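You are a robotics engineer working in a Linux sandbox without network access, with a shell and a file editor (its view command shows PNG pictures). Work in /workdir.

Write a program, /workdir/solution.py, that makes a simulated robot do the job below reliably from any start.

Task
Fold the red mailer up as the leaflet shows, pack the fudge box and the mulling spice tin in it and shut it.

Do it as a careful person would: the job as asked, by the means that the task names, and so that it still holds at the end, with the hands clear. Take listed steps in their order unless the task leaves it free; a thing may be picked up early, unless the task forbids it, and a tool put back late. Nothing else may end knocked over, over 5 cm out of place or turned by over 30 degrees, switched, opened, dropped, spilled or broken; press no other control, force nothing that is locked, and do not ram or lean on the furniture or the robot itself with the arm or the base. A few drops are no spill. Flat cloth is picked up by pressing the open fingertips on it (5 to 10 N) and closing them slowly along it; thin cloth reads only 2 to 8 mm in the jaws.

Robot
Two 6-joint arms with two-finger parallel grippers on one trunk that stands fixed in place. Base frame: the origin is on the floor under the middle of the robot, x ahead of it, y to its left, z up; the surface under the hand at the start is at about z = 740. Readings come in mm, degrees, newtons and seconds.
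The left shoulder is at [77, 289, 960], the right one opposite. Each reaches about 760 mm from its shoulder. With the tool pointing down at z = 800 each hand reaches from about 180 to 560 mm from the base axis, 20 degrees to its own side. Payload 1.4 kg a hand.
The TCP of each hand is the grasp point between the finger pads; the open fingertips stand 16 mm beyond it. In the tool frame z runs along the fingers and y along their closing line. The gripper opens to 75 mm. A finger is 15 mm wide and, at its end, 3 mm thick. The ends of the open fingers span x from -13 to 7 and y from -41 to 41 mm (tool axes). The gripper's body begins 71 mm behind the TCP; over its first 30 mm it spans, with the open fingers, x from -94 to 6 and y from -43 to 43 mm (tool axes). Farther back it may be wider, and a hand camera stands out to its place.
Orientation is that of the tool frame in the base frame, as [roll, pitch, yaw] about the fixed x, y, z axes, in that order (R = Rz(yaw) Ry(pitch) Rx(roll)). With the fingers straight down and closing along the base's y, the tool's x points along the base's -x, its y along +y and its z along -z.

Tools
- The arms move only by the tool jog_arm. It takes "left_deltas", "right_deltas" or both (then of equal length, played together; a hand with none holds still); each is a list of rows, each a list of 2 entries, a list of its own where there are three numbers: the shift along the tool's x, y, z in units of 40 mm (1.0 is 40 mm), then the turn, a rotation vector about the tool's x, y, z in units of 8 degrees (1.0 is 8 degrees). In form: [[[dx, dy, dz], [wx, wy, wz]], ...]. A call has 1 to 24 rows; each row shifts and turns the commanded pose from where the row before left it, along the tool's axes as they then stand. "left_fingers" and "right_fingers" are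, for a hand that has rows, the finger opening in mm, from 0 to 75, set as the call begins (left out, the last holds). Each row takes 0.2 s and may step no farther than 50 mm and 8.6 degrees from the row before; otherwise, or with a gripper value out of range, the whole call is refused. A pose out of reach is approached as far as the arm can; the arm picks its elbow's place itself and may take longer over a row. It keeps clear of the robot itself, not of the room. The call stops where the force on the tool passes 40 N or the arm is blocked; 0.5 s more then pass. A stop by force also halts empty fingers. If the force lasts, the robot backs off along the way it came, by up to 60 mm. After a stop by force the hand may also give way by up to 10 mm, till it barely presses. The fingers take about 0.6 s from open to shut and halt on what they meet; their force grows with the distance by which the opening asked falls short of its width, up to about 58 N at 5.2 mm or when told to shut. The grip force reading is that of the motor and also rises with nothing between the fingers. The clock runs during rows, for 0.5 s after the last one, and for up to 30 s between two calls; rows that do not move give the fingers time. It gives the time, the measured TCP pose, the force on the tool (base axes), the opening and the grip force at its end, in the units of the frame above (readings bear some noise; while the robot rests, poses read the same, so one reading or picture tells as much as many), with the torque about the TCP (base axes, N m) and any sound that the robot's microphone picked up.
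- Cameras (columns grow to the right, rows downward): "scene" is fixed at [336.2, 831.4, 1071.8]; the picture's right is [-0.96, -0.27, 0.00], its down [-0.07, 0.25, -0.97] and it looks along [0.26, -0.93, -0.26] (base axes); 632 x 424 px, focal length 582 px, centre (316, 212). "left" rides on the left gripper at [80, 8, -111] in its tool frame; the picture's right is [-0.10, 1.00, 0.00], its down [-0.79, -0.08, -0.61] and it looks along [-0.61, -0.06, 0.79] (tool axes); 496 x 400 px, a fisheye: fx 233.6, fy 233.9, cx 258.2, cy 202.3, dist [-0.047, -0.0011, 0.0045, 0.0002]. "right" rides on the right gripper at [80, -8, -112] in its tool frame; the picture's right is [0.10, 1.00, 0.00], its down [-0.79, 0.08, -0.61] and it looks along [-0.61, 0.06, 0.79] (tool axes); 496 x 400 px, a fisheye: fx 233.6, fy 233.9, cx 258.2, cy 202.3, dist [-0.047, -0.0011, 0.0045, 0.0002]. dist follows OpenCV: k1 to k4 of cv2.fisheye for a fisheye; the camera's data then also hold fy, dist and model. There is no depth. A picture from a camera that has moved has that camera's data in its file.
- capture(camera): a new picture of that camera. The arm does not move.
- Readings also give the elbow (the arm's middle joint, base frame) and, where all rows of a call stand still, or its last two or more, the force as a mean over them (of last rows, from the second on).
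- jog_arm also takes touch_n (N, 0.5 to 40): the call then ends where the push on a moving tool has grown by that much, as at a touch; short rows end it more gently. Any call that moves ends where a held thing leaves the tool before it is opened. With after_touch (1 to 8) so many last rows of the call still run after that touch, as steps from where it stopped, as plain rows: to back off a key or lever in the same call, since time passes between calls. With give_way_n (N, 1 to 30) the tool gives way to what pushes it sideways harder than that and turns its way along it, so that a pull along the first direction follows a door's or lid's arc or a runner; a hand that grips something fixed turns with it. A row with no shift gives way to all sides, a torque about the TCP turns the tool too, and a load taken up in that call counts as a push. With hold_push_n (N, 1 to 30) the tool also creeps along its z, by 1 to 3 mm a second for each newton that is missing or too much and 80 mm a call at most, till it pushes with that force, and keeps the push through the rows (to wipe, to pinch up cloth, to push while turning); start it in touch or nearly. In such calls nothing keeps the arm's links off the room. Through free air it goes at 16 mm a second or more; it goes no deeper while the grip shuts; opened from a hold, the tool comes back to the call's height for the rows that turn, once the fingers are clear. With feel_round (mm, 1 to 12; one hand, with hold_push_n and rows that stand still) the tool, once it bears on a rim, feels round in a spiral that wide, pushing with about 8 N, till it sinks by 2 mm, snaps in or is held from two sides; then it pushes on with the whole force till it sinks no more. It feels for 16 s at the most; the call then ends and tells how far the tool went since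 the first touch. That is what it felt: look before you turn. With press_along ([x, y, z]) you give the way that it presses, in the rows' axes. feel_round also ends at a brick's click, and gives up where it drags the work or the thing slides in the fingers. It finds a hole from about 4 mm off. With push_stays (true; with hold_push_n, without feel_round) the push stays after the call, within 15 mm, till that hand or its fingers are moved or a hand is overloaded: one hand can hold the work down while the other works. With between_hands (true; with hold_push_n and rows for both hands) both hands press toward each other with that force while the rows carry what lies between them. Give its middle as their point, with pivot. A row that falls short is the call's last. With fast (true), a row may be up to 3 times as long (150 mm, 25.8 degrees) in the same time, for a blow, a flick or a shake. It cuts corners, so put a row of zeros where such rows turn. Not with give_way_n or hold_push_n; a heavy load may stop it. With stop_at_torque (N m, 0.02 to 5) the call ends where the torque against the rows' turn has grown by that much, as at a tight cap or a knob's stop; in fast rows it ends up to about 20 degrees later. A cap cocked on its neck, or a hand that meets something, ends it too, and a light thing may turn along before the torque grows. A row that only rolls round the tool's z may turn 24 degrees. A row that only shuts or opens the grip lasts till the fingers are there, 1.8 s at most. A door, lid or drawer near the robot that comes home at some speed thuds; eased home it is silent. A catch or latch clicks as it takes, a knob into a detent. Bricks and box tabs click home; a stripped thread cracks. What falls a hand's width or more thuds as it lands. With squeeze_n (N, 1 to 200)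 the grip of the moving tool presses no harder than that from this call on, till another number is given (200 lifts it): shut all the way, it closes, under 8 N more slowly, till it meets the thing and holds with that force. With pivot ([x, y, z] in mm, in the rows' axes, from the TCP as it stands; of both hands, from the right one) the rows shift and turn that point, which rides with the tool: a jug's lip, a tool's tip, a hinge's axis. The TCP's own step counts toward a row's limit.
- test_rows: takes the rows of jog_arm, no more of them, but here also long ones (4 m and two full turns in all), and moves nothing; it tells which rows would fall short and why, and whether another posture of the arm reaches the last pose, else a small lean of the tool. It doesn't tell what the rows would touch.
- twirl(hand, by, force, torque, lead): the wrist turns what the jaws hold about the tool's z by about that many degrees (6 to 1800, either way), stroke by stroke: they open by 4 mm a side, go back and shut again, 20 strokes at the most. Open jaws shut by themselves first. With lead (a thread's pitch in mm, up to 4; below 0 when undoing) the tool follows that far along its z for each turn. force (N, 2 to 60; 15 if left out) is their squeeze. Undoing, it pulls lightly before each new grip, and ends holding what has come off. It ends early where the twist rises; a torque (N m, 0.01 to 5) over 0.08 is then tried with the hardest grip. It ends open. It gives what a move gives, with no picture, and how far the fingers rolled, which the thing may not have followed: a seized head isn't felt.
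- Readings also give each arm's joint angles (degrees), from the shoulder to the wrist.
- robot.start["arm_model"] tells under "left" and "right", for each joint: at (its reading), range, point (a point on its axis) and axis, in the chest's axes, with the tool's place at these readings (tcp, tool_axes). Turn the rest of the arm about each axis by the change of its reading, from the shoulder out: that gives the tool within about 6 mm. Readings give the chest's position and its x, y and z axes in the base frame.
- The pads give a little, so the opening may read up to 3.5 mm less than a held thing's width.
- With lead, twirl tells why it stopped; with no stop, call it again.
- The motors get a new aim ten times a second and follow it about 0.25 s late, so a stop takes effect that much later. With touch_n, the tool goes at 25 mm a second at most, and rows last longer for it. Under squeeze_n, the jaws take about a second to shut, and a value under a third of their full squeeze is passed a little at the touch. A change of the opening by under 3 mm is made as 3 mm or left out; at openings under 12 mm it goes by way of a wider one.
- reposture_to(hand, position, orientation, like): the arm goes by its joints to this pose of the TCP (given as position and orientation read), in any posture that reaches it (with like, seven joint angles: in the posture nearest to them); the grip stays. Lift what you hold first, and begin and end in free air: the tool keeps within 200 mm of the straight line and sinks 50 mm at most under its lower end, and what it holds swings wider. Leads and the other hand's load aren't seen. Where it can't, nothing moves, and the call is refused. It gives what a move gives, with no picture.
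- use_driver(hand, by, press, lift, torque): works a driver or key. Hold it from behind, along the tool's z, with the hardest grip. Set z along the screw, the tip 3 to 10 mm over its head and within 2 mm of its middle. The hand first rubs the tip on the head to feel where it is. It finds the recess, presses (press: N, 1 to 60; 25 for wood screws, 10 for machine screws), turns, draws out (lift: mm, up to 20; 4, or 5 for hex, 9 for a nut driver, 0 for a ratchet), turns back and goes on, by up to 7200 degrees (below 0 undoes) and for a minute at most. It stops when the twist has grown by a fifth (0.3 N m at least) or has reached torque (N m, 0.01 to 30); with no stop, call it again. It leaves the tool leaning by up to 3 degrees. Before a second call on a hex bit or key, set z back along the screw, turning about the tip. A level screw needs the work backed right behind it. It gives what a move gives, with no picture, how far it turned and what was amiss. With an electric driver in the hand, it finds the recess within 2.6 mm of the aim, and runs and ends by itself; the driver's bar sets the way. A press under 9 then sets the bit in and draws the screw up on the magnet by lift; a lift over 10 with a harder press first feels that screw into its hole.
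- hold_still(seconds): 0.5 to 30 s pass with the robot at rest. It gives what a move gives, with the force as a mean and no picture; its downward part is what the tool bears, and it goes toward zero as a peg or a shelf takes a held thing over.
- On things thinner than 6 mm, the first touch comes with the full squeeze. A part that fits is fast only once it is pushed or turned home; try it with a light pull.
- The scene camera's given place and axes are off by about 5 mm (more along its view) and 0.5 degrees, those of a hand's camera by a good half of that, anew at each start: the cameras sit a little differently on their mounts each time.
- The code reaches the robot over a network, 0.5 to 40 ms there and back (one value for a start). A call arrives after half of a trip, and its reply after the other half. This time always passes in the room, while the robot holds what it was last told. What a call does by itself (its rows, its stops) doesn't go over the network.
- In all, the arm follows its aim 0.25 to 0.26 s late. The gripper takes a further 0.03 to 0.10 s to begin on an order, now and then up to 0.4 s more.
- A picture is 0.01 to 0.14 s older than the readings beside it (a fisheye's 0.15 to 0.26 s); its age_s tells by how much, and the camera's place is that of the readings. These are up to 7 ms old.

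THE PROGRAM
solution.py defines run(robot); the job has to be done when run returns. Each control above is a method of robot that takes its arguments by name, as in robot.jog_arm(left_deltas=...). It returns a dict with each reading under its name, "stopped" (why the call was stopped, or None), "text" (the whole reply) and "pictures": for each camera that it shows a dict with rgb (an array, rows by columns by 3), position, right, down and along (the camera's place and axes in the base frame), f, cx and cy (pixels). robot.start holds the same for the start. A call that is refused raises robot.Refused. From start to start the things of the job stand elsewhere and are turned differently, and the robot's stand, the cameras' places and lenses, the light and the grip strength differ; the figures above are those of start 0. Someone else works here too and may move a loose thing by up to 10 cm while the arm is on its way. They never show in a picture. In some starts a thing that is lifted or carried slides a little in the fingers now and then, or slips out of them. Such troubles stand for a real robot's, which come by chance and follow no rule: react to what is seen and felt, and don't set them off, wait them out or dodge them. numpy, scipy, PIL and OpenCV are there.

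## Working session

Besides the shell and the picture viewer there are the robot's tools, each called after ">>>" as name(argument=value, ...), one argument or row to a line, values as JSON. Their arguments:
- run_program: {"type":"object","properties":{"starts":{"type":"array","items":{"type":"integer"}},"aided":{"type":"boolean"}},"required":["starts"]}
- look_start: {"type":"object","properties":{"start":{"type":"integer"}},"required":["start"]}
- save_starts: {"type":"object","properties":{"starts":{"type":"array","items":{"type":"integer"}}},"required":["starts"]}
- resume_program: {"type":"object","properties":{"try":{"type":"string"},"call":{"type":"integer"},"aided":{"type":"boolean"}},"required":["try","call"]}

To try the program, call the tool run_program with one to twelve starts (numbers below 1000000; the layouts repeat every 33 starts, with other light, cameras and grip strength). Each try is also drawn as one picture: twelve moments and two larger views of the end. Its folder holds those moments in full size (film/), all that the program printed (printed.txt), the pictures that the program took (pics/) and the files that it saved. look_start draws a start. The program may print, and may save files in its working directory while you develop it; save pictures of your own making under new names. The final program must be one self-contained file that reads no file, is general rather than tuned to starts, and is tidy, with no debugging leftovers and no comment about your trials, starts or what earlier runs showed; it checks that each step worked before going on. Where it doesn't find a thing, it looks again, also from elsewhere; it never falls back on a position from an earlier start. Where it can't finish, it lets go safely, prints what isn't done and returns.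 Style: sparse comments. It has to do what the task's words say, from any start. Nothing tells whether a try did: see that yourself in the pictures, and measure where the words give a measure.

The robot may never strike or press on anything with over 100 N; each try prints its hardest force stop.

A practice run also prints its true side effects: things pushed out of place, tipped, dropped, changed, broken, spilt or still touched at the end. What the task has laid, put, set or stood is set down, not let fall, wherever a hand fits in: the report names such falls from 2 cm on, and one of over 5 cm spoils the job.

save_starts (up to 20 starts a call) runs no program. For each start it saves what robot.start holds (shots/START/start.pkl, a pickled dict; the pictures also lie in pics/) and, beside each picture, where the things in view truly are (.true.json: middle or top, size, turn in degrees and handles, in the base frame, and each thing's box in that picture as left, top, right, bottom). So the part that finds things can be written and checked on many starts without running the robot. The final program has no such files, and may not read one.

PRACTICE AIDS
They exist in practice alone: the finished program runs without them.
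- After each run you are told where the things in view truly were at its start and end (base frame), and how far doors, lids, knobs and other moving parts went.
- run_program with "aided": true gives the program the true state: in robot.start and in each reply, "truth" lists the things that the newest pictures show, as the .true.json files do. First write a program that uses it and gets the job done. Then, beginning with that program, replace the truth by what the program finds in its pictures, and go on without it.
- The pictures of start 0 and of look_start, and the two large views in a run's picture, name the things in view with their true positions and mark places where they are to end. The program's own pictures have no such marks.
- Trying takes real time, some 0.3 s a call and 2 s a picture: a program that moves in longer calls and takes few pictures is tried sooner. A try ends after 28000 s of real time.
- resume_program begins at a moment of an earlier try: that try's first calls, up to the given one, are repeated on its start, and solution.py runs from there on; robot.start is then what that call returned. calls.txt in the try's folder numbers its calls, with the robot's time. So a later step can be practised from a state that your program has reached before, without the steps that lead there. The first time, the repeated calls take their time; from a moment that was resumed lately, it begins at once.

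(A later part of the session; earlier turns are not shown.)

View /workdir/dev/a.png

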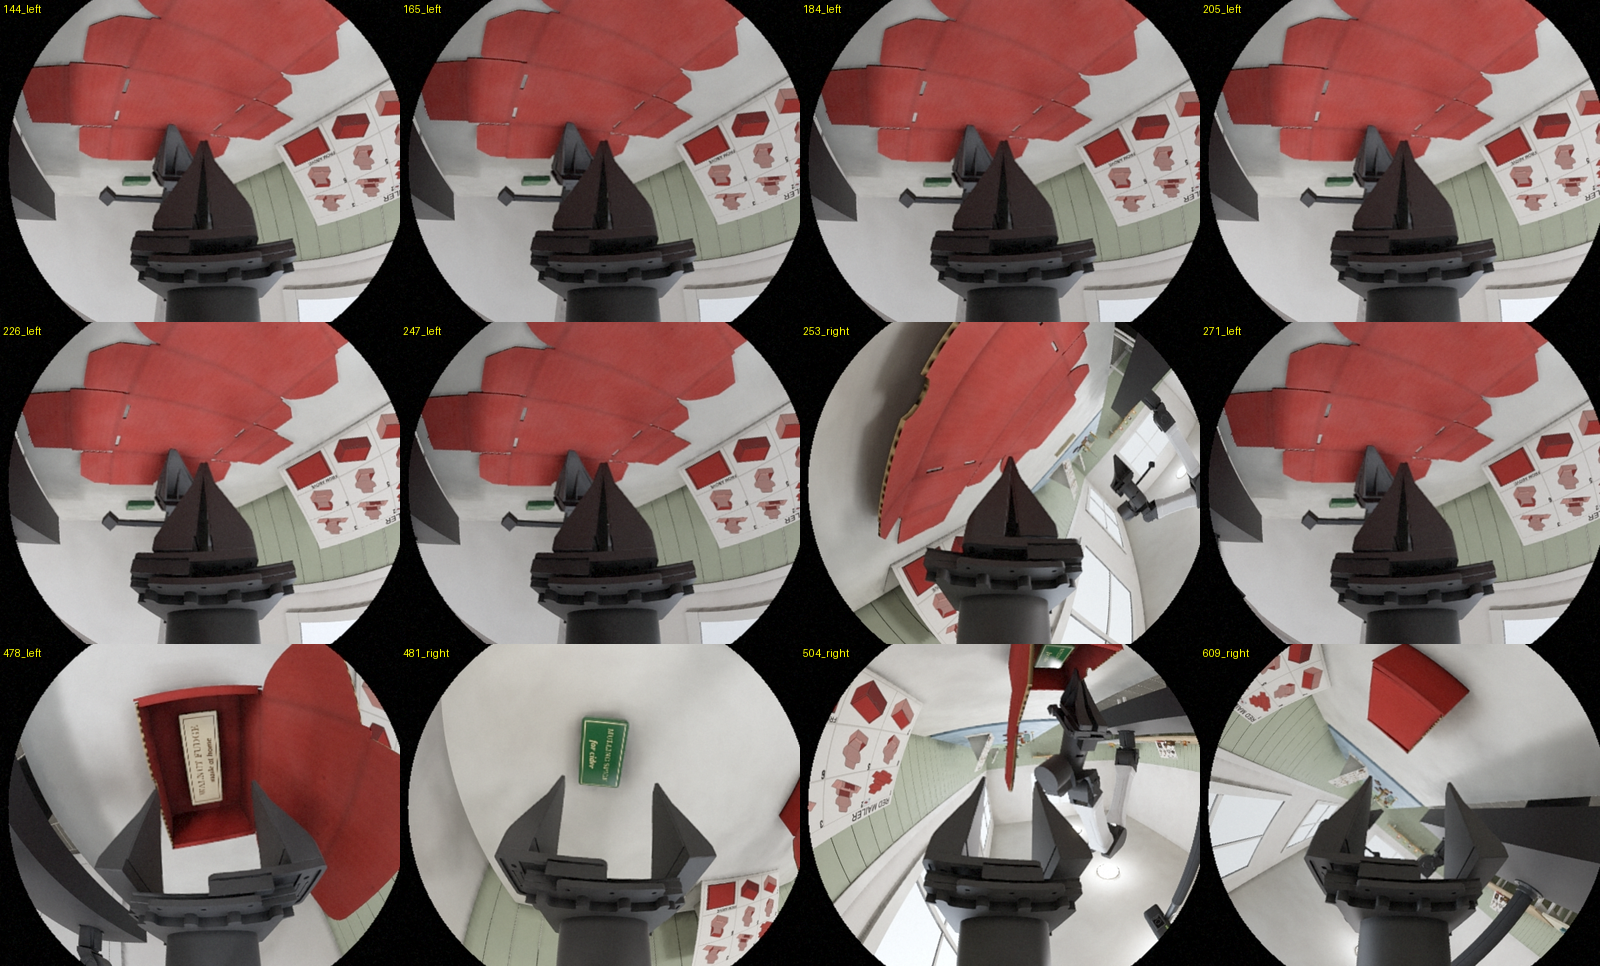

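>>> run_program(
  starts=[33000,33002,33005,33007,33008,33009,33011,33013,33014,33015,33016,33017],
  aided=false,
)

```text
start 33000: the program ran to its end; ended at 745 s after 453 calls; force stops 0; side effects: none; picture: runs/090_start33000/film.png
truly, at the start (base frame, mm): red mailer middle [498.0, 41.0, 741.0], turned -127.0 degrees; fudge box middle [527.0, 300.0, 749.0], turned -6.0 degrees; red mailer inside top [501.0, 39.0, 743.0], turned -127.0 degrees; mulling spice tin middle [609.0, -400.0, 749.0], turned 157.0 degrees; red mailer right inner wall middle [382.0, -115.0, 741.0], turned to 0.0 degrees (shut 90.0, open 0.0); red mailer right wall top middle [402.0, -87.0, 741.0], turned to 0.0 degrees (shut 90.0, open 0.0); red mailer right outer wall middle [423.0, -59.0, 741.0], turned to -0.0 degrees (shut 90.0, open 0.0); red mailer right back ear middle [499.0, -103.0, 741.0], turned to 0.0 degrees (shut 90.0, open 0.0); red mailer front wall middle [428.0, 94.0, 741.0], turned to 0.0 degrees (shut 90.0, open 0.0); red mailer right front ear middle [360.0, 1.0, 741.0], turned to -0.0 degrees (shut 90.0, open 0.0); red mailer right lid wing middle [575.0, -148.0, 741.0], turned to 0.0 degrees (shut 90.0, open 0.0); red mailer left front ear middle [497.0, 185.0, 741.0], turned to -0.0 degrees (shut 90.0, open 0.0); red mailer back wall middle [569.0, -12.0, 741.0], turned to -0.0 degrees (shut 90.0, open 0.0); red mailer left outer wall middle [573.0, 141.0, 741.0], turned to -0.0 degrees (shut 90.0, open 0.0); red mailer lid middle [638.0, -63.0, 741.0], turned to -0.0 degrees (shut 90.0, open 0.0); red mailer left wall top middle [593.0, 169.0, 741.0], turned to 0.0 degrees (shut 90.0, open 0.0)
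truly, at the end (base frame, mm): red mailer middle [385.0, -7.0, 741.0], turned -93.0 degrees; fudge box middle [390.0, -11.0, 752.0], turned -93.0 degrees; red mailer inside top [389.0, -7.0, 743.0], turned -93.0 degrees; mulling spice tin middle [390.0, -13.0, 770.0], turned -92.0 degrees; red mailer right wall top middle [381.0, -97.0, 805.0], turned to 89.6 degrees (shut 90.0, open 0.0); red mailer left wall top middle [390.0, 83.0, 804.0], turned to 91.3 degrees (shut 90.0, open 0.0); red mailer right outer wall middle [380.0, -101.0, 773.0], turned to 89.6 degrees (shut 90.0, open 0.0); red mailer left outer wall middle [390.0, 86.0, 773.0], turned to 89.6 degrees (shut 90.0, open 0.0); red mailer right inner wall middle [381.0, -93.0, 774.0], turned to 89.8 degrees (shut 90.0, open 0.0); red mailer left inner wall middle [390.0, 79.0, 773.0], turned to 88.1 degrees (shut 90.0, open 0.0); red mailer left lid wing middle [390.0, 73.0, 779.0], turned to 93.6 degrees (shut 90.0, open 0.0); red mailer lid middle [385.0, -7.0, 802.0], turned to 91.2 degrees (shut 90.0, open 0.0); red mailer front wall middle [328.0, -4.0, 773.0], turned to 89.2 degrees (shut 90.0, open 0.0); red mailer tuck flap middle [331.0, -4.0, 772.0], turned to 88.4 degrees (shut 90.0, open 0.0); red mailer back wall middle [441.0, -10.0, 773.0], turned to 91.2 degrees (shut 90.0, open 0.0)
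truly, parts that move: red mailer right inner wall turns from 90 (shut) to 0 (open) degrees: 0 at the start, 0 to 107.6 on the way, 89.8 at the end; red mailer right wall top turns from 90 (shut) to 0 (open) degrees: 0 at the start, 0 to 99.3 on the way, 89.6 at the end; red mailer right outer wall turns from 90 (shut) to 0 (open) degrees: -0 at the start, -0 to 90.4 on the way, 89.6 at the end; red mailer right back ear turns from 90 (shut) to 0 (open) degrees: 0 at the start, -76.3 to 170 on the way, 89.5 at the end; red mailer front wall turns from 90 (shut) to 0 (open) degrees: 0 at the start, 0 to 142.1 on the way, 89.2 at the end; red mailer right front ear turns from 90 (shut) to 0 (open) degrees: -0 at the start, -9.4 to 172 on the way, 89.5 at the end; red mailer right lid wing turns from 90 (shut) to 0 (open) degrees: 0 at the start, 0 to 172 on the way, 93.9 at the end; red mailer left front ear turns from 90 (shut) to 0 (open) degrees: -0 at the start, -9.4 to 172 on the way, 89.5 at the end
The mailer is folded, packed and shut.

start 33002: the program ran to its end; ended at 777 s after 454 calls; force stops 1, the hardest at 52 N; side effects: none; picture: runs/090_start33002/film.png
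truly, at the start (base frame, mm): red mailer middle [394.0, 55.0, 741.0], turned -88.0 degrees; fudge box middle [485.0, 322.0, 749.0], turned 28.0 degrees; red mailer inside top [398.0, 55.0, 743.0], turned -88.0 degrees; mulling spice tin middle [320.0, -296.0, 749.0], turned -126.0 degrees; red mailer right front ear middle [312.0, -64.0, 741.0], turned to -0.0 degrees (shut 90.0, open 0.0); red mailer front wall middle [306.0, 51.0, 741.0], turned to 0.0 degrees (shut 90.0, open 0.0); red mailer right outer wall middle [399.0, -70.0, 741.0], turned to -0.0 degrees (shut 90.0, open 0.0); red mailer right wall top middle [401.0, -105.0, 741.0], turned to 0.0 degrees (shut 90.0, open 0.0); red mailer right inner wall middle [402.0, -139.0, 741.0], turned to 0.0 degrees (shut 90.0, open 0.0); red mailer right back ear middle [485.0, -56.0, 741.0], turned to 0.0 degrees (shut 90.0, open 0.0); red mailer left front ear middle [303.0, 166.0, 741.0], turned to -0.0 degrees (shut 90.0, open 0.0); red mailer back wall middle [482.0, 58.0, 741.0], turned to -0.0 degrees (shut 90.0, open 0.0); red mailer left inner wall middle [386.0, 249.0, 741.0], turned to 0.0 degrees (shut 90.0, open 0.0); red mailer left outer wall middle [389.0, 180.0, 741.0], turned to -0.0 degrees (shut 90.0, open 0.0); red mailer left wall top middle [388.0, 215.0, 741.0], turned to 0.0 degrees (shut 90.0, open 0.0); red mailer right lid wing middle [573.0, -43.0, 741.0], turned to 0.0 degrees (shut 90.0, open 0.0)
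truly, at the end (base frame, mm): red mailer middle [393.0, 7.0, 741.0], turned -92.0 degrees; fudge box middle [390.0, 12.0, 752.0], turned -91.0 degrees; red mailer inside top [397.0, 7.0, 743.0], turned -92.0 degrees; mulling spice tin middle [387.0, 15.0, 770.0], turned -92.0 degrees; red mailer left wall top middle [396.0, 97.0, 805.0], turned to 82.2 degrees (shut 90.0, open 0.0); red mailer right wall top middle [390.0, -83.0, 805.0], turned to 89.9 degrees (shut 90.0, open 0.0); red mailer left outer wall middle [396.0, 100.0, 773.0], turned to 89.6 degrees (shut 90.0, open 0.0); red mailer left inner wall middle [396.0, 93.0, 774.0], turned to 97.1 degrees (shut 90.0, open 0.0); red mailer left lid wing middle [397.0, 87.0, 779.0], turned to 94.6 degrees (shut 90.0, open 0.0); red mailer right outer wall middle [390.0, -86.0, 773.0], turned to 89.6 degrees (shut 90.0, open 0.0); red mailer right inner wall middle [390.0, -79.0, 774.0], turned to 89.4 degrees (shut 90.0, open 0.0); red mailer front wall middle [336.0, 9.0, 773.0], turned to 89.2 degrees (shut 90.0, open 0.0); red mailer tuck flap middle [339.0, 9.0, 772.0], turned to 88.4 degrees (shut 90.0, open 0.0); red mailer lid middle [393.0, 7.0, 802.0], turned to 91.2 degrees (shut 90.0, open 0.0); red mailer back wall middle [449.0, 5.0, 773.0], turned to 91.2 degrees (shut 90.0, open 0.0)
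truly, parts that move: red mailer right front ear turns from 90 (shut) to 0 (open) degrees: -0 at the start, -11.8 to 172 on the way, 89.5 at the end; red mailer front wall turns from 90 (shut) to 0 (open) degrees: 0 at the start, 0 to 143.3 on the way, 89.2 at the end; red mailer right outer wall turns from 90 (shut) to 0 (open) degrees: -0 at the start, -0.2 to 90.4 on the way, 89.6 at the end; red mailer right wall top turns from 90 (shut) to 0 (open) degrees: 0 at the start, -0.1 to 99.3 on the way, 89.9 at the end; red mailer right inner wall turns from 90 (shut) to 0 (open) degrees: 0 at the start, 0 to 100 on the way, 89.4 at the end; red mailer right back ear turns from 90 (shut) to 0 (open) degrees: 0 at the start, -75.8 to 171.5 on the way, 89.5 at the end; red mailer left front ear turns from 90 (shut) to 0 (open) degrees: -0 at the start, -11.8 to 172 on the way, 89.5 at the end; red mailer back wall turns from 90 (shut) to 0 (open) degrees: -0 at the start, -0 to 160.5 on the way, 91.2 at the end
The mailer is folded, packed and shut.

start 33005: the program ran to its end; ended at 767 s after 464 calls; force stops 0; side effects: none; picture: runs/090_start33005/film.png
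truly, at the start (base frame, mm): red mailer middle [306.0, -35.0, 741.0], turned -109.0 degrees; fudge box middle [405.0, 353.0, 749.0], turned -28.0 degrees; red mailer inside top [309.0, -37.0, 743.0], turned -109.0 degrees; mulling spice tin middle [578.0, -286.0, 749.0], turned 71.0 degrees; red mailer left front ear middle [261.0, 101.0, 741.0], turned to -0.0 degrees (shut 90.0, open 0.0); red mailer left outer wall middle [346.0, 83.0, 741.0], turned to -0.0 degrees (shut 90.0, open 0.0); red mailer front wall middle [223.0, -7.0, 741.0], turned to 0.0 degrees (shut 90.0, open 0.0); red mailer left wall top middle [357.0, 116.0, 741.0], turned to 0.0 degrees (shut 90.0, open 0.0); red mailer left inner wall middle [369.0, 148.0, 741.0], turned to 0.0 degrees (shut 90.0, open 0.0); red mailer left back ear middle [425.0, 45.0, 741.0], turned to 0.0 degrees (shut 90.0, open 0.0); red mailer back wall middle [389.0, -64.0, 741.0], turned to -0.0 degrees (shut 90.0, open 0.0); red mailer right inner wall middle [242.0, -219.0, 741.0], turned to 0.0 degrees (shut 90.0, open 0.0); red mailer right front ear middle [186.0, -116.0, 741.0], turned to -0.0 degrees (shut 90.0, open 0.0); red mailer right outer wall middle [265.0, -154.0, 741.0], turned to -0.0 degrees (shut 90.0, open 0.0); red mailer right wall top middle [254.0, -187.0, 741.0], turned to 0.0 degrees (shut 90.0, open 0.0); red mailer left lid wing middle [505.0, 7.0, 741.0], turned to 0.0 degrees (shut 90.0, open 0.0)
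truly, at the end (base frame, mm): red mailer middle [386.0, -2.0, 741.0], turned -92.0 degrees; fudge box middle [390.0, 0.0, 752.0], turned -92.0 degrees; red mailer inside top [390.0, -2.0, 743.0], turned -92.0 degrees; mulling spice tin middle [389.0, -2.0, 770.0], turned -93.0 degrees; red mailer right wall top middle [383.0, -92.0, 805.0], turned to 90.1 degrees (shut 90.0, open 0.0); red mailer left wall top middle [389.0, 88.0, 804.0], turned to 90.7 degrees (shut 90.0, open 0.0); red mailer right outer wall middle [383.0, -96.0, 773.0], turned to 89.6 degrees (shut 90.0, open 0.0); red mailer right inner wall middle [383.0, -89.0, 774.0], turned to 89.3 degrees (shut 90.0, open 0.0); red mailer right lid wing middle [384.0, -82.0, 779.0], turned to 94.8 degrees (shut 90.0, open 0.0); red mailer left outer wall middle [389.0, 91.0, 773.0], turned to 89.6 degrees (shut 90.0, open 0.0); red mailer left inner wall middle [389.0, 84.0, 773.0], turned to 88.6 degrees (shut 90.0, open 0.0); red mailer left lid wing middle [389.0, 78.0, 779.0], turned to 94.1 degrees (shut 90.0, open 0.0); red mailer lid middle [386.0, -2.0, 802.0], turned to 91.2 degrees (shut 90.0, open 0.0); red mailer front wall middle [329.0, 0.0, 773.0], turned to 89.2 degrees (shut 90.0, open 0.0); red mailer tuck flap middle [332.0, 0.0, 772.0], turned to 88.4 degrees (shut 90.0, open 0.0); red mailer back wall middle [442.0, -4.0, 773.0], turned to 91.2 degrees (shut 90.0, open 0.0)
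truly, parts that move: red mailer left front ear turns from 90 (shut) to 0 (open) degrees: -0 at the start, -9.1 to 172 on the way, 89.5 at the end; red mailer left outer wall turns from 90 (shut) to 0 (open) degrees: -0 at the start, -0 to 90.4 on the way, 89.6 at the end; red mailer front wall turns from 90 (shut) to 0 (open) degrees: 0 at the start, 0 to 141.9 on the way, 89.2 at the end; red mailer left wall top turns from 90 (shut) to 0 (open) degrees: 0 at the start, 0 to 95.4 on the way, 90.7 at the end; red mailer left inner wall turns from 90 (shut) to 0 (open) degrees: 0 at the start, 0 to 108.2 on the way, 88.6 at the end; red mailer left back ear turns from 90 (shut) to 0 (open) degrees: 0 at the start, -76.6 to 159.6 on the way, 89.5 at the end; red mailer back wall turns from 90 (shut) to 0 (open) degrees: -0 at the start, -0 to 160.9 on the way, 91.2 at the end; red mailer right inner wall turns from 90 (shut) to 0 (open) degrees: 0 at the start, 0 to 109 on the way, 89.3 at the end
The mailer is folded, packed and shut.

start 33007: the program ran to its end; ended at 729 s after 436 calls; force stops 0; side effects: none; picture: runs/090_start33007/film.png
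truly, at the start (base frame, mm): red mailer middle [457.0, -36.0, 741.0], turned -147.0 degrees; fudge box middle [559.0, 350.0, 749.0], turned -71.0 degrees; red mailer inside top [459.0, -39.0, 743.0], turned -147.0 degrees; mulling spice tin middle [435.0, -352.0, 749.0], turned 8.0 degrees; red mailer right wall top middle [322.0, -123.0, 741.0], turned to 0.0 degrees (shut 90.0, open 0.0); red mailer right inner wall middle [294.0, -141.0, 741.0], turned to 0.0 degrees (shut 90.0, open 0.0); red mailer right outer wall middle [352.0, -104.0, 741.0], turned to -0.0 degrees (shut 90.0, open 0.0); red mailer right front ear middle [313.0, -25.0, 741.0], turned to -0.0 degrees (shut 90.0, open 0.0); red mailer right back ear middle [407.0, -171.0, 741.0], turned to 0.0 degrees (shut 90.0, open 0.0); red mailer front wall middle [409.0, 38.0, 741.0], turned to 0.0 degrees (shut 90.0, open 0.0); red mailer right lid wing middle [463.0, -240.0, 741.0], turned to 0.0 degrees (shut 90.0, open 0.0); red mailer back wall middle [504.0, -110.0, 741.0], turned to -0.0 degrees (shut 90.0, open 0.0); red mailer lid middle [551.0, -182.0, 741.0], turned to -0.0 degrees (shut 90.0, open 0.0); red mailer left outer wall middle [562.0, 32.0, 741.0], turned to -0.0 degrees (shut 90.0, open 0.0); red mailer left front ear middle [506.0, 99.0, 741.0], turned to -0.0 degrees (shut 90.0, open 0.0); red mailer left back ear middle [600.0, -46.0, 741.0], turned to 0.0 degrees (shut 90.0, open 0.0)
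truly, at the end (base frame, mm): red mailer middle [410.0, 0.0, 741.0], turned -90.0 degrees; fudge box middle [415.0, 5.0, 752.0], turned -89.0 degrees; red mailer inside top [414.0, 0.0, 743.0], turned -90.0 degrees; mulling spice tin middle [412.0, 7.0, 770.0], turned 89.0 degrees; red mailer right wall top middle [410.0, -90.0, 805.0], turned to 90.1 degrees (shut 90.0, open 0.0); red mailer left wall top middle [411.0, 90.0, 804.0], turned to 90.7 degrees (shut 90.0, open 0.0); red mailer right outer wall middle [410.0, -94.0, 773.0], turned to 89.6 degrees (shut 90.0, open 0.0); red mailer left outer wall middle [411.0, 93.0, 773.0], turned to 89.6 degrees (shut 90.0, open 0.0); red mailer right inner wall middle [410.0, -86.0, 774.0], turned to 89.3 degrees (shut 90.0, open 0.0); red mailer left inner wall middle [411.0, 86.0, 773.0], turned to 88.6 degrees (shut 90.0, open 0.0); red mailer left lid wing middle [411.0, 80.0, 779.0], turned to 94.4 degrees (shut 90.0, open 0.0); red mailer front wall middle [353.0, 0.0, 773.0], turned to 89.2 degrees (shut 90.0, open 0.0); red mailer lid middle [410.0, 0.0, 802.0], turned to 91.2 degrees (shut 90.0, open 0.0); red mailer tuck flap middle [356.0, 0.0, 772.0], turned to 88.4 degrees (shut 90.0, open 0.0); red mailer back wall middle [466.0, 0.0, 773.0], turned to 91.2 degrees (shut 90.0, open 0.0)
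truly, parts that move: red mailer right wall top turns from 90 (shut) to 0 (open) degrees: 0 at the start, -0.1 to 99.2 on the way, 90.1 at the end; red mailer right inner wall turns from 90 (shut) to 0 (open) degrees: 0 at the start, 0 to 100 on the way, 89.3 at the end; red mailer right outer wall turns from 90 (shut) to 0 (open) degrees: -0 at the start, -0 to 90.4 on the way, 89.6 at the end; red mailer right front ear turns from 90 (shut) to 0 (open) degrees: -0 at the start, -8.8 to 172 on the way, 89.5 at the end; red mailer right back ear turns from 90 (shut) to 0 (open) degrees: 0 at the start, -75.9 to 165.3 on the way, 89.5 at the end; red mailer front wall turns from 90 (shut) to 0 (open) degrees: 0 at the start, 0 to 141.7 on the way, 89.2 at the end; red mailer right lid wing turns from 90 (shut) to 0 (open) degrees: 0 at the start, 0 to 172 on the way, 94.6 at the end; red mailer back wall turns from 90 (shut) to 0 (open) degrees: -0 at the start, -0 to 160.6 on the way, 91.2 at the end
The mailer is folded, packed and shut.

start 33008: the program ran to its end; ended at 763 s after 461 calls; force stops 0; side effects: none; picture: runs/090_start33008/film.png
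truly, at the start (base frame, mm): red mailer middle [389.0, 15.0, 741.0], turned -95.0 degrees; fudge box middle [399.0, 395.0, 749.0], turned 141.0 degrees; red mailer inside top [393.0, 14.0, 743.0], turned -95.0 degrees; mulling spice tin middle [526.0, -217.0, 749.0], turned -51.0 degrees; red mailer left front ear middle [312.0, 136.0, 741.0], turned to -0.0 degrees (shut 90.0, open 0.0); red mailer left wall top middle [403.0, 174.0, 741.0], turned to 0.0 degrees (shut 90.0, open 0.0); red mailer left inner wall middle [405.0, 208.0, 741.0], turned to 0.0 degrees (shut 90.0, open 0.0); red mailer left outer wall middle [400.0, 139.0, 741.0], turned to -0.0 degrees (shut 90.0, open 0.0); red mailer front wall middle [302.0, 22.0, 741.0], turned to 0.0 degrees (shut 90.0, open 0.0); red mailer left back ear middle [485.0, 122.0, 741.0], turned to 0.0 degrees (shut 90.0, open 0.0); red mailer right inner wall middle [373.0, -179.0, 741.0], turned to 0.0 degrees (shut 90.0, open 0.0); red mailer back wall middle [477.0, 7.0, 741.0], turned to -0.0 degrees (shut 90.0, open 0.0); red mailer right front ear middle [293.0, -93.0, 741.0], turned to -0.0 degrees (shut 90.0, open 0.0); red mailer right wall top middle [376.0, -145.0, 741.0], turned to 0.0 degrees (shut 90.0, open 0.0); red mailer left lid wing middle [572.0, 105.0, 741.0], turned to 0.0 degrees (shut 90.0, open 0.0); red mailer right outer wall middle [379.0, -110.0, 741.0], turned to -0.0 degrees (shut 90.0, open 0.0)
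truly, at the end (base frame, mm): red mailer middle [400.0, -4.0, 741.0], turned -92.0 degrees; fudge box middle [402.0, -6.0, 752.0], turned 89.0 degrees; red mailer inside top [404.0, -4.0, 743.0], turned -92.0 degrees; mulling spice tin middle [401.0, -5.0, 770.0], turned 88.0 degrees; red mailer right wall top middle [396.0, -94.0, 805.0], turned to 90.1 degrees (shut 90.0, open 0.0); red mailer left wall top middle [404.0, 86.0, 805.0], turned to 90.0 degrees (shut 90.0, open 0.0); red mailer right outer wall middle [396.0, -97.0, 773.0], turned to 89.6 degrees (shut 90.0, open 0.0); red mailer right inner wall middle [397.0, -90.0, 774.0], turned to 89.3 degrees (shut 90.0, open 0.0); red mailer left outer wall middle [404.0, 90.0, 773.0], turned to 89.6 degrees (shut 90.0, open 0.0); red mailer left inner wall middle [404.0, 82.0, 774.0], turned to 89.4 degrees (shut 90.0, open 0.0); red mailer left lid wing middle [405.0, 76.0, 779.0], turned to 94.1 degrees (shut 90.0, open 0.0); red mailer lid middle [401.0, -4.0, 802.0], turned to 91.2 degrees (shut 90.0, open 0.0); red mailer front wall middle [343.0, -1.0, 773.0], turned to 89.2 degrees (shut 90.0, open 0.0); red mailer tuck flap middle [346.0, -2.0, 772.0], turned to 88.4 degrees (shut 90.0, open 0.0); red mailer back wall middle [456.0, -6.0, 773.0], turned to 91.2 degrees (shut 90.0, open 0.0)
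truly, parts that move: red mailer left front ear turns from 90 (shut) to 0 (open) degrees: -0 at the start, -12.7 to 172 on the way, 89.5 at the end; red mailer left wall top turns from 90 (shut) to 0 (open) degrees: 0 at the start, 0 to 92.1 on the way, 90 at the end; red mailer left inner wall turns from 90 (shut) to 0 (open) degrees: 0 at the start, 0 to 110.1 on the way, 89.4 at the end; red mailer left outer wall turns from 90 (shut) to 0 (open) degrees: -0 at the start, -0 to 90.4 on the way, 89.6 at the end; red mailer front wall turns from 90 (shut) to 0 (open) degrees: 0 at the start, 0 to 143.8 on the way, 89.2 at the end; red mailer left back ear turns from 90 (shut) to 0 (open) degrees: 0 at the start, -76.2 to 158.2 on the way, 89.5 at the end; red mailer right inner wall turns from 90 (shut) to 0 (open) degrees: 0 at the start, 0 to 100.3 on the way, 89.3 at the end; red mailer back wall turns from 90 (shut) to 0 (open) degrees: -0 at the start, -0 to 160.7 on the way, 91.2 at the end
The mailer is folded, packed and shut.

start 33009: the program ran to its end; ended at 761 s after 447 calls; force stops 1, the hardest at 40 N; side effects: none; picture: runs/090_start33009/film.png
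truly, at the start (base frame, mm): red mailer middle [363.0, -49.0, 741.0], turned -92.0 degrees; fudge box middle [559.0, 157.0, 749.0], turned 28.0 degrees; red mailer inside top [367.0, -50.0, 743.0], turned -92.0 degrees; mulling spice tin middle [495.0, -272.0, 749.0], turned 85.0 degrees; red mailer right inner wall middle [357.0, -244.0, 741.0], turned to 0.0 degrees (shut 90.0, open 0.0); red mailer left inner wall middle [369.0, 145.0, 741.0], turned to 0.0 degrees (shut 90.0, open 0.0); red mailer right wall top middle [358.0, -209.0, 741.0], turned to 0.0 degrees (shut 90.0, open 0.0); red mailer left wall top middle [368.0, 110.0, 741.0], turned to 0.0 degrees (shut 90.0, open 0.0); red mailer right outer wall middle [359.0, -174.0, 741.0], turned to -0.0 degrees (shut 90.0, open 0.0); red mailer left front ear middle [280.0, 68.0, 741.0], turned to -0.0 degrees (shut 90.0, open 0.0); red mailer right front ear middle [273.0, -162.0, 741.0], turned to -0.0 degrees (shut 90.0, open 0.0)
truly, at the end (base frame, mm): red mailer middle [399.0, -4.0, 741.0], turned -89.0 degrees; red mailer inside top [403.0, -4.0, 743.0], turned -89.0 degrees; mulling spice tin middle [400.0, -1.0, 770.0], turned -89.0 degrees; red mailer right wall top middle [400.0, -94.0, 805.0], turned to 90.1 degrees (shut 90.0, open 0.0); red mailer left wall top middle [398.0, 87.0, 805.0], turned to 89.8 degrees (shut 90.0, open 0.0); red mailer right outer wall middle [400.0, -97.0, 773.0], turned to 89.6 degrees (shut 90.0, open 0.0); red mailer right inner wall middle [400.0, -90.0, 774.0], turned to 89.3 degrees (shut 90.0, open 0.0); red mailer left outer wall middle [398.0, 90.0, 773.0], turned to 89.6 degrees (shut 90.0, open 0.0); red mailer left inner wall middle [398.0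, 83.0, 774.0], turned to 89.5 degrees (shut 90.0, open 0.0); red mailer left lid wing middle [399.0, 77.0, 779.0], turned to 94.1 degrees (shut 90.0, open 0.0); red mailer front wall middle [342.0, -4.0, 773.0], turned to 89.2 degrees (shut 90.0, open 0.0); red mailer tuck flap middle [345.0, -4.0, 772.0], turned to 88.4 degrees (shut 90.0, open 0.0); red mailer lid middle [399.0, -4.0, 802.0], turned to 91.2 degrees (shut 90.0, open 0.0); red mailer back wall middle [455.0, -3.0, 773.0], turned to 91.2 degrees (shut 90.0, open 0.0)
truly, parts that move: red mailer right inner wall turns from 90 (shut) to 0 (open) degrees: 0 at the start, 0 to 109.6 on the way, 89.3 at the end; red mailer left inner wall turns from 90 (shut) to 0 (open) degrees: 0 at the start, 0 to 107.3 on the way, 89.5 at the end; red mailer right wall top turns from 90 (shut) to 0 (open) degrees: 0 at the start, -0.1 to 99.2 on the way, 90.1 at the end; red mailer left wall top turns from 90 (shut) to 0 (open) degrees: 0 at the start, 0 to 97.8 on the way, 89.8 at the end; red mailer right outer wall turns from 90 (shut) to 0 (open) degrees: -0 at the start, -0 to 90.4 on the way, 89.6 at the end; red mailer left front ear turns from 90 (shut) to 0 (open) degrees: -0 at the start, -9.2 to 172 on the way, 89.5 at the end; red mailer right front ear turns from 90 (shut) to 0 (open) degrees: -0 at the start, -9.2 to 172 on the way, 89.5 at the end; red mailer left outer wall turns from 90 (shut) to 0 (open) degrees: -0 at the start, -0 to 90.4 on the way, 89.6 at the end
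The mailer is folded, packed and shut.

start 33011: the program ran to its end; ended at 737 s after 428 calls; force stops 0; side effects: none; picture: runs/090_start33011/film.png
truly, at the start (base frame, mm): red mailer middle [434.0, -18.0, 741.0], turned 97.0 degrees; fudge box middle [654.0, 241.0, 749.0], turned 110.0 degrees; red mailer inside top [430.0, -19.0, 743.0], turned 97.0 degrees; mulling spice tin middle [601.0, -340.0, 749.0], turned 121.0 degrees; red mailer right inner wall middle [410.0, 175.0, 741.0], turned to 0.0 degrees (shut 90.0, open 0.0); red mailer right wall top middle [414.0, 141.0, 741.0], turned to 0.0 degrees (shut 90.0, open 0.0); red mailer left lid wing middle [273.0, -144.0, 741.0], turned to 0.0 degrees (shut 90.0, open 0.0); red mailer left inner wall middle [457.0, -211.0, 741.0], turned to 0.0 degrees (shut 90.0, open 0.0); red mailer left back ear middle [362.0, -143.0, 741.0], turned to 0.0 degrees (shut 90.0, open 0.0)
truly, at the end (base frame, mm): red mailer middle [394.0, 0.0, 741.0], turned -91.0 degrees; fudge box middle [398.0, 0.0, 752.0], turned -91.0 degrees; red mailer inside top [398.0, 0.0, 743.0], turned -91.0 degrees; mulling spice tin middle [395.0, 2.0, 770.0], turned -92.0 degrees; red mailer right wall top middle [392.0, -91.0, 805.0], turned to 89.9 degrees (shut 90.0, open 0.0); red mailer left wall top middle [396.0, 90.0, 805.0], turned to 90.2 degrees (shut 90.0, open 0.0); red mailer right outer wall middle [392.0, -94.0, 773.0], turned to 89.6 degrees (shut 90.0, open 0.0); red mailer left outer wall middle [396.0, 93.0, 773.0], turned to 89.6 degrees (shut 90.0, open 0.0); red mailer right inner wall middle [392.0, -87.0, 774.0], turned to 89.5 degrees (shut 90.0, open 0.0); red mailer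 left inner wall middle [396.0, 86.0, 774.0], turned to 89.1 degrees (shut 90.0, open 0.0); red mailer left lid wing middle [397.0, 80.0, 779.0], turned to 94.8 degrees (shut 90.0, open 0.0); red mailer lid middle [394.0, 0.0, 802.0], turned to 91.2 degrees (shut 90.0, open 0.0); red mailer front wall middle [337.0, 1.0, 773.0], turned to 89.2 degrees (shut 90.0, open 0.0); red mailer tuck flap middle [340.0, 1.0, 772.0], turned to 88.4 degrees (shut 90.0, open 0.0); red mailer back wall middle [450.0, -2.0, 773.0], turned to 91.2 degrees (shut 90.0, open 0.0)
truly, parts that move: red mailer right inner wall turns from 90 (shut) to 0 (open) degrees: 0 at the start, 0 to 107.4 on the way, 89.5 at the end; red mailer right wall top turns from 90 (shut) to 0 (open) degrees: 0 at the start, 0 to 99.3 on the way, 89.9 at the end; red mailer left lid wing turns from 90 (shut) to 0 (open) degrees: 0 at the start, 0 to 172 on the way, 94.8 at the end; red mailer left inner wall turns from 90 (shut) to 0 (open) degrees: 0 at the start, 0 to 109.8 on the way, 89.1 at the end; red mailer left back ear turns from 90 (shut) to 0 (open) degrees: 0 at the start, -75.8 to 158.3 on the way, 89.5 at the end; red mailer right back ear turns from 90 (shut) to 0 (open) degrees: -0 at the start, -75.8 to 170.7 on the way, 89.5 at the end; red mailer right outer wall turns from 90 (shut) to 0 (open) degrees: -0 at the start, -0 to 90.4 on the way, 89.6 at the end; red mailer right lid wing turns from 90 (shut) to 0 (open) degrees: 0 at the start, -0.3 to 172 on the way, 94.3 at the end
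The mailer is folded, packed and shut.

start 33013: the program ran to its end; ended at 721 s after 417 calls; force stops 0; side effects: none; picture: runs/090_start33013/film.png
truly, at the start (base frame, mm): red mailer middle [406.0, 78.0, 741.0], turned -74.0 degrees; fudge box middle [277.0, 409.0, 749.0], turned -10.0 degrees; red mailer inside top [410.0, 79.0, 743.0], turned -74.0 degrees; mulling spice tin middle [468.0, -221.0, 749.0], turned 7.0 degrees; red mailer right front ear middle [356.0, -57.0, 741.0], turned to -0.0 degrees (shut 90.0, open 0.0); red mailer right outer wall middle [442.0, -42.0, 741.0], turned to -0.0 degrees (shut 90.0, open 0.0); red mailer front wall middle [322.0, 53.0, 741.0], turned to 0.0 degrees (shut 90.0, open 0.0); red mailer right wall top middle [452.0, -75.0, 741.0], turned to 0.0 degrees (shut 90.0, open 0.0); red mailer right inner wall middle [461.0, -108.0, 741.0], turned to 0.0 degrees (shut 90.0, open 0.0); red mailer left wall top middle [361.0, 232.0, 741.0], turned to 0.0 degrees (shut 90.0, open 0.0); red mailer left inner wall middle [351.0, 264.0, 741.0], turned to 0.0 degrees (shut 90.0, open 0.0); red mailer left outer wall middle [371.0, 198.0, 741.0], turned to -0.0 degrees (shut 90.0, open 0.0); red mailer left front ear middle [291.0, 164.0, 741.0], turned to -0.0 degrees (shut 90.0, open 0.0); red mailer left back ear middle [457.0, 213.0, 741.0], turned to 0.0 degrees (shut 90.0, open 0.0); red mailer right back ear middle [522.0, -7.0, 741.0], turned to 0.0 degrees (shut 90.0, open 0.0); red mailer back wall middle [491.0, 103.0, 741.0], turned to -0.0 degrees (shut 90.0, open 0.0)
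truly, at the end (base frame, mm): red mailer middle [395.0, 2.0, 741.0], turned -92.0 degrees; fudge box middle [396.0, 1.0, 752.0], turned -91.0 degrees; red mailer inside top [399.0, 1.0, 743.0], turned -92.0 degrees; mulling spice tin middle [394.0, 2.0, 770.0], turned 88.0 degrees; red mailer right wall top middle [392.0, -89.0, 804.0], turned to 91.7 degrees (shut 90.0, open 0.0); red mailer left wall top middle [398.0, 92.0, 805.0], turned to 90.2 degrees (shut 90.0, open 0.0); red mailer right outer wall middle [392.0, -92.0, 773.0], turned to 89.6 degrees (shut 90.0, open 0.0); red mailer right inner wall middle [392.0, -85.0, 773.0], turned to 87.7 degrees (shut 90.0, open 0.0); red mailer left outer wall middle [398.0, 95.0, 773.0], turned to 89.6 degrees (shut 90.0, open 0.0); red mailer left inner wall middle [398.0, 88.0, 774.0], turned to 89.1 degrees (shut 90.0, open 0.0); red mailer left lid wing middle [398.0, 82.0, 779.0], turned to 94.2 degrees (shut 90.0, open 0.0); red mailer lid middle [395.0, 2.0, 802.0], turned to 91.2 degrees (shut 90.0, open 0.0); red mailer front wall middle [338.0, 3.0, 773.0], turned to 89.2 degrees (shut 90.0, open 0.0); red mailer tuck flap middle [341.0, 3.0, 772.0], turned to 88.4 degrees (shut 90.0, open 0.0); red mailer back wall middle [451.0, 0.0, 773.0], turned to 91.2 degrees (shut 90.0, open 0.0)
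truly, parts that move: red mailer right front ear turns from 90 (shut) to 0 (open) degrees: -0 at the start, -9.5 to 172 on the way, 89.5 at the end; red mailer right outer wall turns from 90 (shut) to 0 (open) degrees: -0 at the start, -0 to 90.4 on the way, 89.6 at the end; red mailer front wall turns from 90 (shut) to 0 (open) degrees: 0 at the start, 0 to 142.1 on the way, 89.2 at the end; red mailer right wall top turns from 90 (shut) to 0 (open) degrees: 0 at the start, 0 to 99.3 on the way, 91.7 at the end; red mailer right inner wall turns from 90 (shut) to 0 (open) degrees: 0 at the start, 0 to 107.8 on the way, 87.7 at the end; red mailer left wall top turns from 90 (shut) to 0 (open) degrees: 0 at the start, -0.1 to 98.4 on the way, 90.2 at the end; red mailer left inner wall turns from 90 (shut) to 0 (open) degrees: 0 at the start, 0 to 102.8 on the way, 89.1 at the end; red mailer left outer wall turns from 90 (shut) to 0 (open) degrees: -0 at the start, -0 to 90.4 on the way, 89.6 at the end
The mailer is folded, packed and shut.

start 33014: the program ran to its end; ended at 775 s after 459 calls; force stops 0; side effects: none; picture: runs/090_start33014/film.png
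truly, at the start (base frame, mm): red mailer middle [438.0, -72.0, 741.0], turned -73.0 degrees; fudge box middle [408.0, 343.0, 749.0], turned -82.0 degrees; red mailer inside top [442.0, -70.0, 743.0], turned -73.0 degrees; mulling spice tin middle [352.0, -353.0, 749.0], turned 19.0 degrees; red mailer right front ear middle [389.0, -207.0, 741.0], turned to -0.0 degrees (shut 90.0, open 0.0); red mailer front wall middle [354.0, -97.0, 741.0], turned to 0.0 degrees (shut 90.0, open 0.0); red mailer right outer wall middle [475.0, -191.0, 741.0], turned to -0.0 degrees (shut 90.0, open 0.0); red mailer right wall top middle [485.0, -225.0, 741.0], turned to 0.0 degrees (shut 90.0, open 0.0); red mailer left front ear middle [322.0, 13.0, 741.0], turned to -0.0 degrees (shut 90.0, open 0.0); red mailer right inner wall middle [495.0, -257.0, 741.0], turned to 0.0 degrees (shut 90.0, open 0.0); red mailer left inner wall middle [382.0, 114.0, 741.0], turned to 0.0 degrees (shut 90.0, open 0.0); red mailer left wall top middle [392.0, 81.0, 741.0], turned to 0.0 degrees (shut 90.0, open 0.0); red mailer left outer wall middle [402.0, 48.0, 741.0], turned to -0.0 degrees (shut 90.0, open 0.0); red mailer right back ear middle [555.0, -157.0, 741.0], turned to 0.0 degrees (shut 90.0, open 0.0); red mailer back wall middle [523.0, -46.0, 741.0], turned to -0.0 degrees (shut 90.0, open 0.0); red mailer left back ear middle [488.0, 63.0, 741.0], turned to 0.0 degrees (shut 90.0, open 0.0)
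truly, at the end (base frame, mm): red mailer middle [395.0, 7.0, 741.0], turned -90.0 degrees; fudge box middle [398.0, 9.0, 752.0], turned -90.0 degrees; red mailer inside top [399.0, 7.0, 743.0], turned -90.0 degrees; mulling spice tin middle [396.0, 11.0, 770.0], turned 90.0 degrees; red mailer right wall top middle [395.0, -83.0, 804.0], turned to 91.2 degrees (shut 90.0, open 0.0); red mailer left wall top middle [394.0, 98.0, 805.0], turned to 89.9 degrees (shut 90.0, open 0.0); red mailer right front ear middle [363.0, -83.0, 772.0], turned to 89.5 degrees (shut 90.0, open 0.0); red mailer right outer wall middle [395.0, -86.0, 773.0], turned to 89.6 degrees (shut 90.0, open 0.0); red mailer left outer wall middle [394.0, 101.0, 773.0], turned to 89.6 degrees (shut 90.0, open 0.0); red mailer right inner wall middle [395.0, -79.0, 773.0], turned to 88.2 degrees (shut 90.0, open 0.0); red mailer left inner wall middle [394.0, 94.0, 774.0], turned to 89.5 degrees (shut 90.0, open 0.0); red mailer left lid wing middle [395.0, 87.0, 779.0], turned to 94.9 degrees (shut 90.0, open 0.0); red mailer lid middle [395.0, 7.0, 802.0], turned to 91.2 degrees (shut 90.0, open 0.0); red mailer front wall middle [338.0, 7.0, 773.0], turned to 89.2 degrees (shut 90.0, open 0.0); red mailer tuck flap middle [341.0, 7.0, 772.0], turned to 88.4 degrees (shut 90.0, open 0.0); red mailer back wall middle [450.0, 7.0, 773.0], turned to 91.2 degrees (shut 90.0, open 0.0)
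truly, parts that move: red mailer right front ear turns from 90 (shut) to 0 (open) degrees: -0 at the start, -16.6 to 172 on the way, 89.5 at the end; red mailer front wall turns from 90 (shut) to 0 (open) degrees: 0 at the start, 0 to 145.4 on the way, 89.2 at the end; red mailer right outer wall turns from 90 (shut) to 0 (open) degrees: -0 at the start, -0 to 90.4 on the way, 89.6 at the end; red mailer right wall top turns from 90 (shut) to 0 (open) degrees: 0 at the start, -0.1 to 99.3 on the way, 91.2 at the end; red mailer left front ear turns from 90 (shut) to 0 (open) degrees: -0 at the start, -16.6 to 172 on the way, 89.5 at the end; red mailer right inner wall turns from 90 (shut) to 0 (open) degrees: 0 at the start, 0 to 106.9 on the way, 88.2 at the end; red mailer left inner wall turns from 90 (shut) to 0 (open) degrees: 0 at the start, 0 to 100 on the way, 89.5 at the end; red mailer left wall top turns from 90 (shut) to 0 (open) degrees: 0 at the start, -0.1 to 98.1 on the way, 89.9 at the end
The mailer is folded, packed and shut.

start 33015: the program ran to its end; ended at 358 s after 207 calls; force stops 0; side effects: none; picture: runs/090_start33015/film.png
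truly, at the start (base frame, mm): red mailer middle [435.0, -56.0, 741.0], turned -91.0 degrees; fudge box middle [579.0, 220.0, 749.0], turned 36.0 degrees; red mailer inside top [439.0, -56.0, 743.0], turned -91.0 degrees; mulling spice tin middle [390.0, -390.0, 749.0], turned 119.0 degrees; red mailer left front ear middle [351.0, 60.0, 741.0], turned to -0.0 degrees (shut 90.0, open 0.0); red mailer left outer wall middle [438.0, 69.0, 741.0], turned to -0.0 degrees (shut 90.0, open 0.0); red mailer left wall top middle [438.0, 104.0, 741.0], turned to 0.0 degrees (shut 90.0, open 0.0); red mailer left inner wall middle [439.0, 138.0, 741.0], turned to 0.0 degrees (shut 90.0, open 0.0); red mailer front wall middle [347.0, -55.0, 741.0], turned to 0.0 degrees (shut 90.0, open 0.0); red mailer left back ear middle [524.0, 57.0, 741.0], turned to 0.0 degrees (shut 90.0, open 0.0); red mailer back wall middle [523.0, -58.0, 741.0], turned to -0.0 degrees (shut 90.0, open 0.0); red mailer right front ear middle [346.0, -170.0, 741.0], turned to -0.0 degrees (shut 90.0, open 0.0); red mailer right outer wall middle [433.0, -181.0, 741.0], turned to -0.0 degrees (shut 90.0, open 0.0); red mailer left lid wing middle [612.0, 46.0, 741.0], turned to 0.0 degrees (shut 90.0, open 0.0); red mailer right wall top middle [432.0, -216.0, 741.0], turned to 0.0 degrees (shut 90.0, open 0.0); red mailer lid middle [610.0, -60.0, 741.0], turned to -0.0 degrees (shut 90.0, open 0.0)
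truly, at the end (base frame, mm): red mailer middle [386.0, -271.0, 741.0], turned -2.0 degrees; fudge box middle [410.0, 478.0, 749.0], turned 0.0 degrees; red mailer inside top [386.0, -267.0, 743.0], turned -2.0 degrees; mulling spice tin middle [402.0, -482.0, 749.0], turned -179.0 degrees; red mailer left front ear middle [268.0, -350.0, 755.0], turned to -0.1 degrees (shut 90.0, open 0.0); red mailer left lid wing middle [283.0, -201.0, 859.0], turned to 1.1 degrees (shut 90.0, open 0.0); red mailer front wall middle [383.0, -355.0, 756.0], turned to 27.3 degrees (shut 90.0, open 0.0); red mailer tuck flap middle [389.0, -197.0, 941.0], turned to 0.5 degrees (shut 90.0, open 0.0); red mailer lid middle [388.0, -204.0, 859.0], turned to -0.1 degrees (shut 90.0, open 0.0); red mailer left outer wall middle [261.0, -267.0, 742.0], turned to 0.0 degrees (shut 90.0, open 0.0); red mailer left wall top middle [226.0, -265.0, 742.0], turned to 0.1 degrees (shut 90.0, open 0.0); red mailer left back ear middle [274.0, -201.0, 771.0], turned to -15.4 degrees (shut 90.0, open 0.0); red mailer left inner wall middle [192.0, -264.0, 742.0], turned to 0.1 degrees (shut 90.0, open 0.0); red mailer back wall middle [388.0, -212.0, 773.0], turned to 84.9 degrees (shut 90.0, open 0.0); red mailer right lid wing middle [494.0, -208.0, 859.0], turned to 0.9 degrees (shut 90.0, open 0.0); red mailer right outer wall middle [511.0, -276.0, 742.0], turned to 0.0 degrees (shut 90.0, open 0.0)
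truly, parts that move: red mailer left front ear turns from 90 (shut) to 0 (open) degrees: -0 at the start, -0.1 to -0 on the way, -0.1 at the end; red mailer left outer wall turns from 90 (shut) to 0 (open) degrees: -0 at the start, -7.2 to 0.7 on the way, 0 at the end; red mailer left wall top turns from 90 (shut) to 0 (open) degrees: 0 at the start, -4.3 to 0.1 on the way, 0.1 at the end; red mailer left inner wall turns from 90 (shut) to 0 (open) degrees: 0 at the start, -3.9 to 0.2 on the way, 0.1 at the end; red mailer front wall turns from 90 (shut) to 0 (open) degrees: 0 at the start, 0 to 74.7 on the way, 27.3 at the end; red mailer left back ear turns from 90 (shut) to 0 (open) degrees: 0 at the start, -35.4 to 1.1 on the way, -15.4 at the end; red mailer back wall turns from 90 (shut) to 0 (open) degrees: -0 at the start, -0 to 148.9 on the way, 84.9 at the end; red mailer right front ear turns from 90 (shut) to 0 (open) degrees: -0 at the start, -0 to 0.6 on the way, 0.6 at the end
Stopped because a pose is out of the left arm's reach. Not done: fold the back wall up; fold the front wall up; fold the right ears in; fold the left ears in; lock the left side; lock the right side; pack the two things; fold the tuck flap; fold the wings; shut the lid.

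start 33016: the program ran to its end; ended at 752 s after 435 calls; force stops 0; side effects: none; picture: runs/090_start33016/film.png
truly, at the start (base frame, mm): red mailer middle [288.0, 16.0, 741.0], turned -71.0 degrees; fudge box middle [371.0, 303.0, 749.0], turned 10.0 degrees; red mailer inside top [292.0, 18.0, 743.0], turned -71.0 degrees; mulling spice tin middle [404.0, -293.0, 749.0], turned -68.0 degrees; red mailer left back ear middle [334.0, 153.0, 741.0], turned to 0.0 degrees (shut 90.0, open 0.0); red mailer left outer wall middle [248.0, 135.0, 741.0], turned to -0.0 degrees (shut 90.0, open 0.0); red mailer left wall top middle [237.0, 168.0, 741.0], turned to 0.0 degrees (shut 90.0, open 0.0); red mailer back wall middle [372.0, 45.0, 741.0], turned to -0.0 degrees (shut 90.0, open 0.0); red mailer left inner wall middle [226.0, 200.0, 741.0], turned to 0.0 degrees (shut 90.0, open 0.0); red mailer left lid wing middle [420.0, 172.0, 741.0], turned to 0.0 degrees (shut 90.0, open 0.0); red mailer left front ear middle [169.0, 98.0, 741.0], turned to -0.0 degrees (shut 90.0, open 0.0); red mailer lid middle [453.0, 72.0, 741.0], turned to -0.0 degrees (shut 90.0, open 0.0); red mailer front wall middle [205.0, -12.0, 741.0], turned to 0.0 degrees (shut 90.0, open 0.0); red mailer right front ear middle [243.0, -120.0, 741.0], turned to -0.0 degrees (shut 90.0, open 0.0); red mailer right outer wall middle [328.0, -102.0, 741.0], turned to -0.0 degrees (shut 90.0, open 0.0); red mailer right wall top middle [339.0, -135.0, 741.0], turned to 0.0 degrees (shut 90.0, open 0.0)
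truly, at the end (base frame, mm): red mailer middle [372.0, -7.0, 741.0], turned -94.0 degrees; red mailer inside top [376.0, -8.0, 743.0], turned -94.0 degrees; mulling spice tin middle [375.0, -7.0, 770.0], turned 86.0 degrees; red mailer right wall top middle [366.0, -97.0, 805.0], turned to 90.4 degrees (shut 90.0, open 0.0); red mailer right front ear middle [334.0, -95.0, 772.0], turned to 89.5 degrees (shut 90.0, open 0.0); red mailer right outer wall middle [366.0, -101.0, 773.0], turned to 89.6 degrees (shut 90.0, open 0.0); red mailer left wall top middle [378.0, 83.0, 805.0], turned to 90.1 degrees (shut 90.0, open 0.0); red mailer right inner wall middle [366.0, -93.0, 773.0], turned to 89.0 degrees (shut 90.0, open 0.0); red mailer right lid wing middle [368.0, -87.0, 779.0], turned to 94.7 degrees (shut 90.0, open 0.0); red mailer left outer wall middle [379.0, 86.0, 773.0], turned to 89.6 degrees (shut 90.0, open 0.0); red mailer left inner wall middle [378.0, 79.0, 774.0], turned to 89.2 degrees (shut 90.0, open 0.0); red mailer left lid wing middle [379.0, 72.0, 779.0], turned to 95.3 degrees (shut 90.0, open 0.0); red mailer lid middle [373.0, -7.0, 802.0], turned to 91.3 degrees (shut 90.0, open 0.0); red mailer front wall middle [315.0, -3.0, 773.0], turned to 89.2 degrees (shut 90.0, open 0.0); red mailer tuck flap middle [318.0, -4.0, 772.0], turned to 88.3 degrees (shut 90.0, open 0.0); red mailer back wall middle [428.0, -11.0, 773.0], turned to 91.1 degrees (shut 90.0, open 0.0)
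truly, parts that move: red mailer left back ear turns from 90 (shut) to 0 (open) degrees: 0 at the start, -76.8 to 160.5 on the way, 89.5 at the end; red mailer left outer wall turns from 90 (shut) to 0 (open) degrees: -0 at the start, -0 to 90.4 on the way, 89.6 at the end; red mailer left wall top turns from 90 (shut) to 0 (open) degrees: 0 at the start, -0.1 to 98.2 on the way, 90.1 at the end; red mailer back wall turns from 90 (shut) to 0 (open) degrees: -0 at the start, -0 to 160.8 on the way, 91.1 at the end; red mailer left inner wall turns from 90 (shut) to 0 (open) degrees: 0 at the start, 0 to 107.3 on the way, 89.2 at the end; red mailer left lid wing turns from 90 (shut) to 0 (open) degrees: 0 at the start, 0 to 172 on the way, 95.3 at the end; red mailer left front ear turns from 90 (shut) to 0 (open) degrees: -0 at the start, -8.9 to 172 on the way, 89.5 at the end; red mailer lid turns from 90 (shut) to 0 (open) degrees: -0 at the start, -29.6 to 91.3 on the way, 91.3 at the end
The mailer is folded, packed and shut.

start 33017: the program ran to its end; ended at 779 s after 454 calls; force stops 1, the hardest at 71 N; side effects: none; picture: runs/090_start33017/film.png
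truly, at the start (base frame, mm): red mailer middle [406.0, -27.0, 741.0], turned -52.0 degrees; fudge box middle [382.0, 317.0, 749.0], turned 80.0 degrees; red mailer inside top [409.0, -24.0, 743.0], turned -52.0 degrees; mulling spice tin middle [506.0, -385.0, 749.0], turned 130.0 degrees; red mailer left inner wall middle [286.0, 126.0, 741.0], turned to 0.0 degrees (shut 90.0, open 0.0); red mailer left wall top middle [307.0, 99.0, 741.0], turned to 0.0 degrees (shut 90.0, open 0.0); red mailer left outer wall middle [328.0, 72.0, 741.0], turned to -0.0 degrees (shut 90.0, open 0.0); red mailer left back ear middle [403.0, 117.0, 741.0], turned to 0.0 degrees (shut 90.0, open 0.0); red mailer left front ear middle [266.0, 10.0, 741.0], turned to -0.0 degrees (shut 90.0, open 0.0); red mailer left lid wing middle [478.0, 164.0, 741.0], turned to 0.0 degrees (shut 90.0, open 0.0); red mailer back wall middle [475.0, 28.0, 741.0], turned to -0.0 degrees (shut 90.0, open 0.0); red mailer front wall middle [337.0, -81.0, 741.0], turned to 0.0 degrees (shut 90.0, open 0.0); red mailer lid middle [543.0, 81.0, 741.0], turned to -0.0 degrees (shut 90.0, open 0.0); red mailer tuck flap middle [608.0, 132.0, 741.0], turned to -0.0 degrees (shut 90.0, open 0.0); red mailer right back ear middle [545.0, -64.0, 741.0], turned to 0.0 degrees (shut 90.0, open 0.0); red mailer right outer wall middle [483.0, -125.0, 741.0], turned to -0.0 degrees (shut 90.0, open 0.0)
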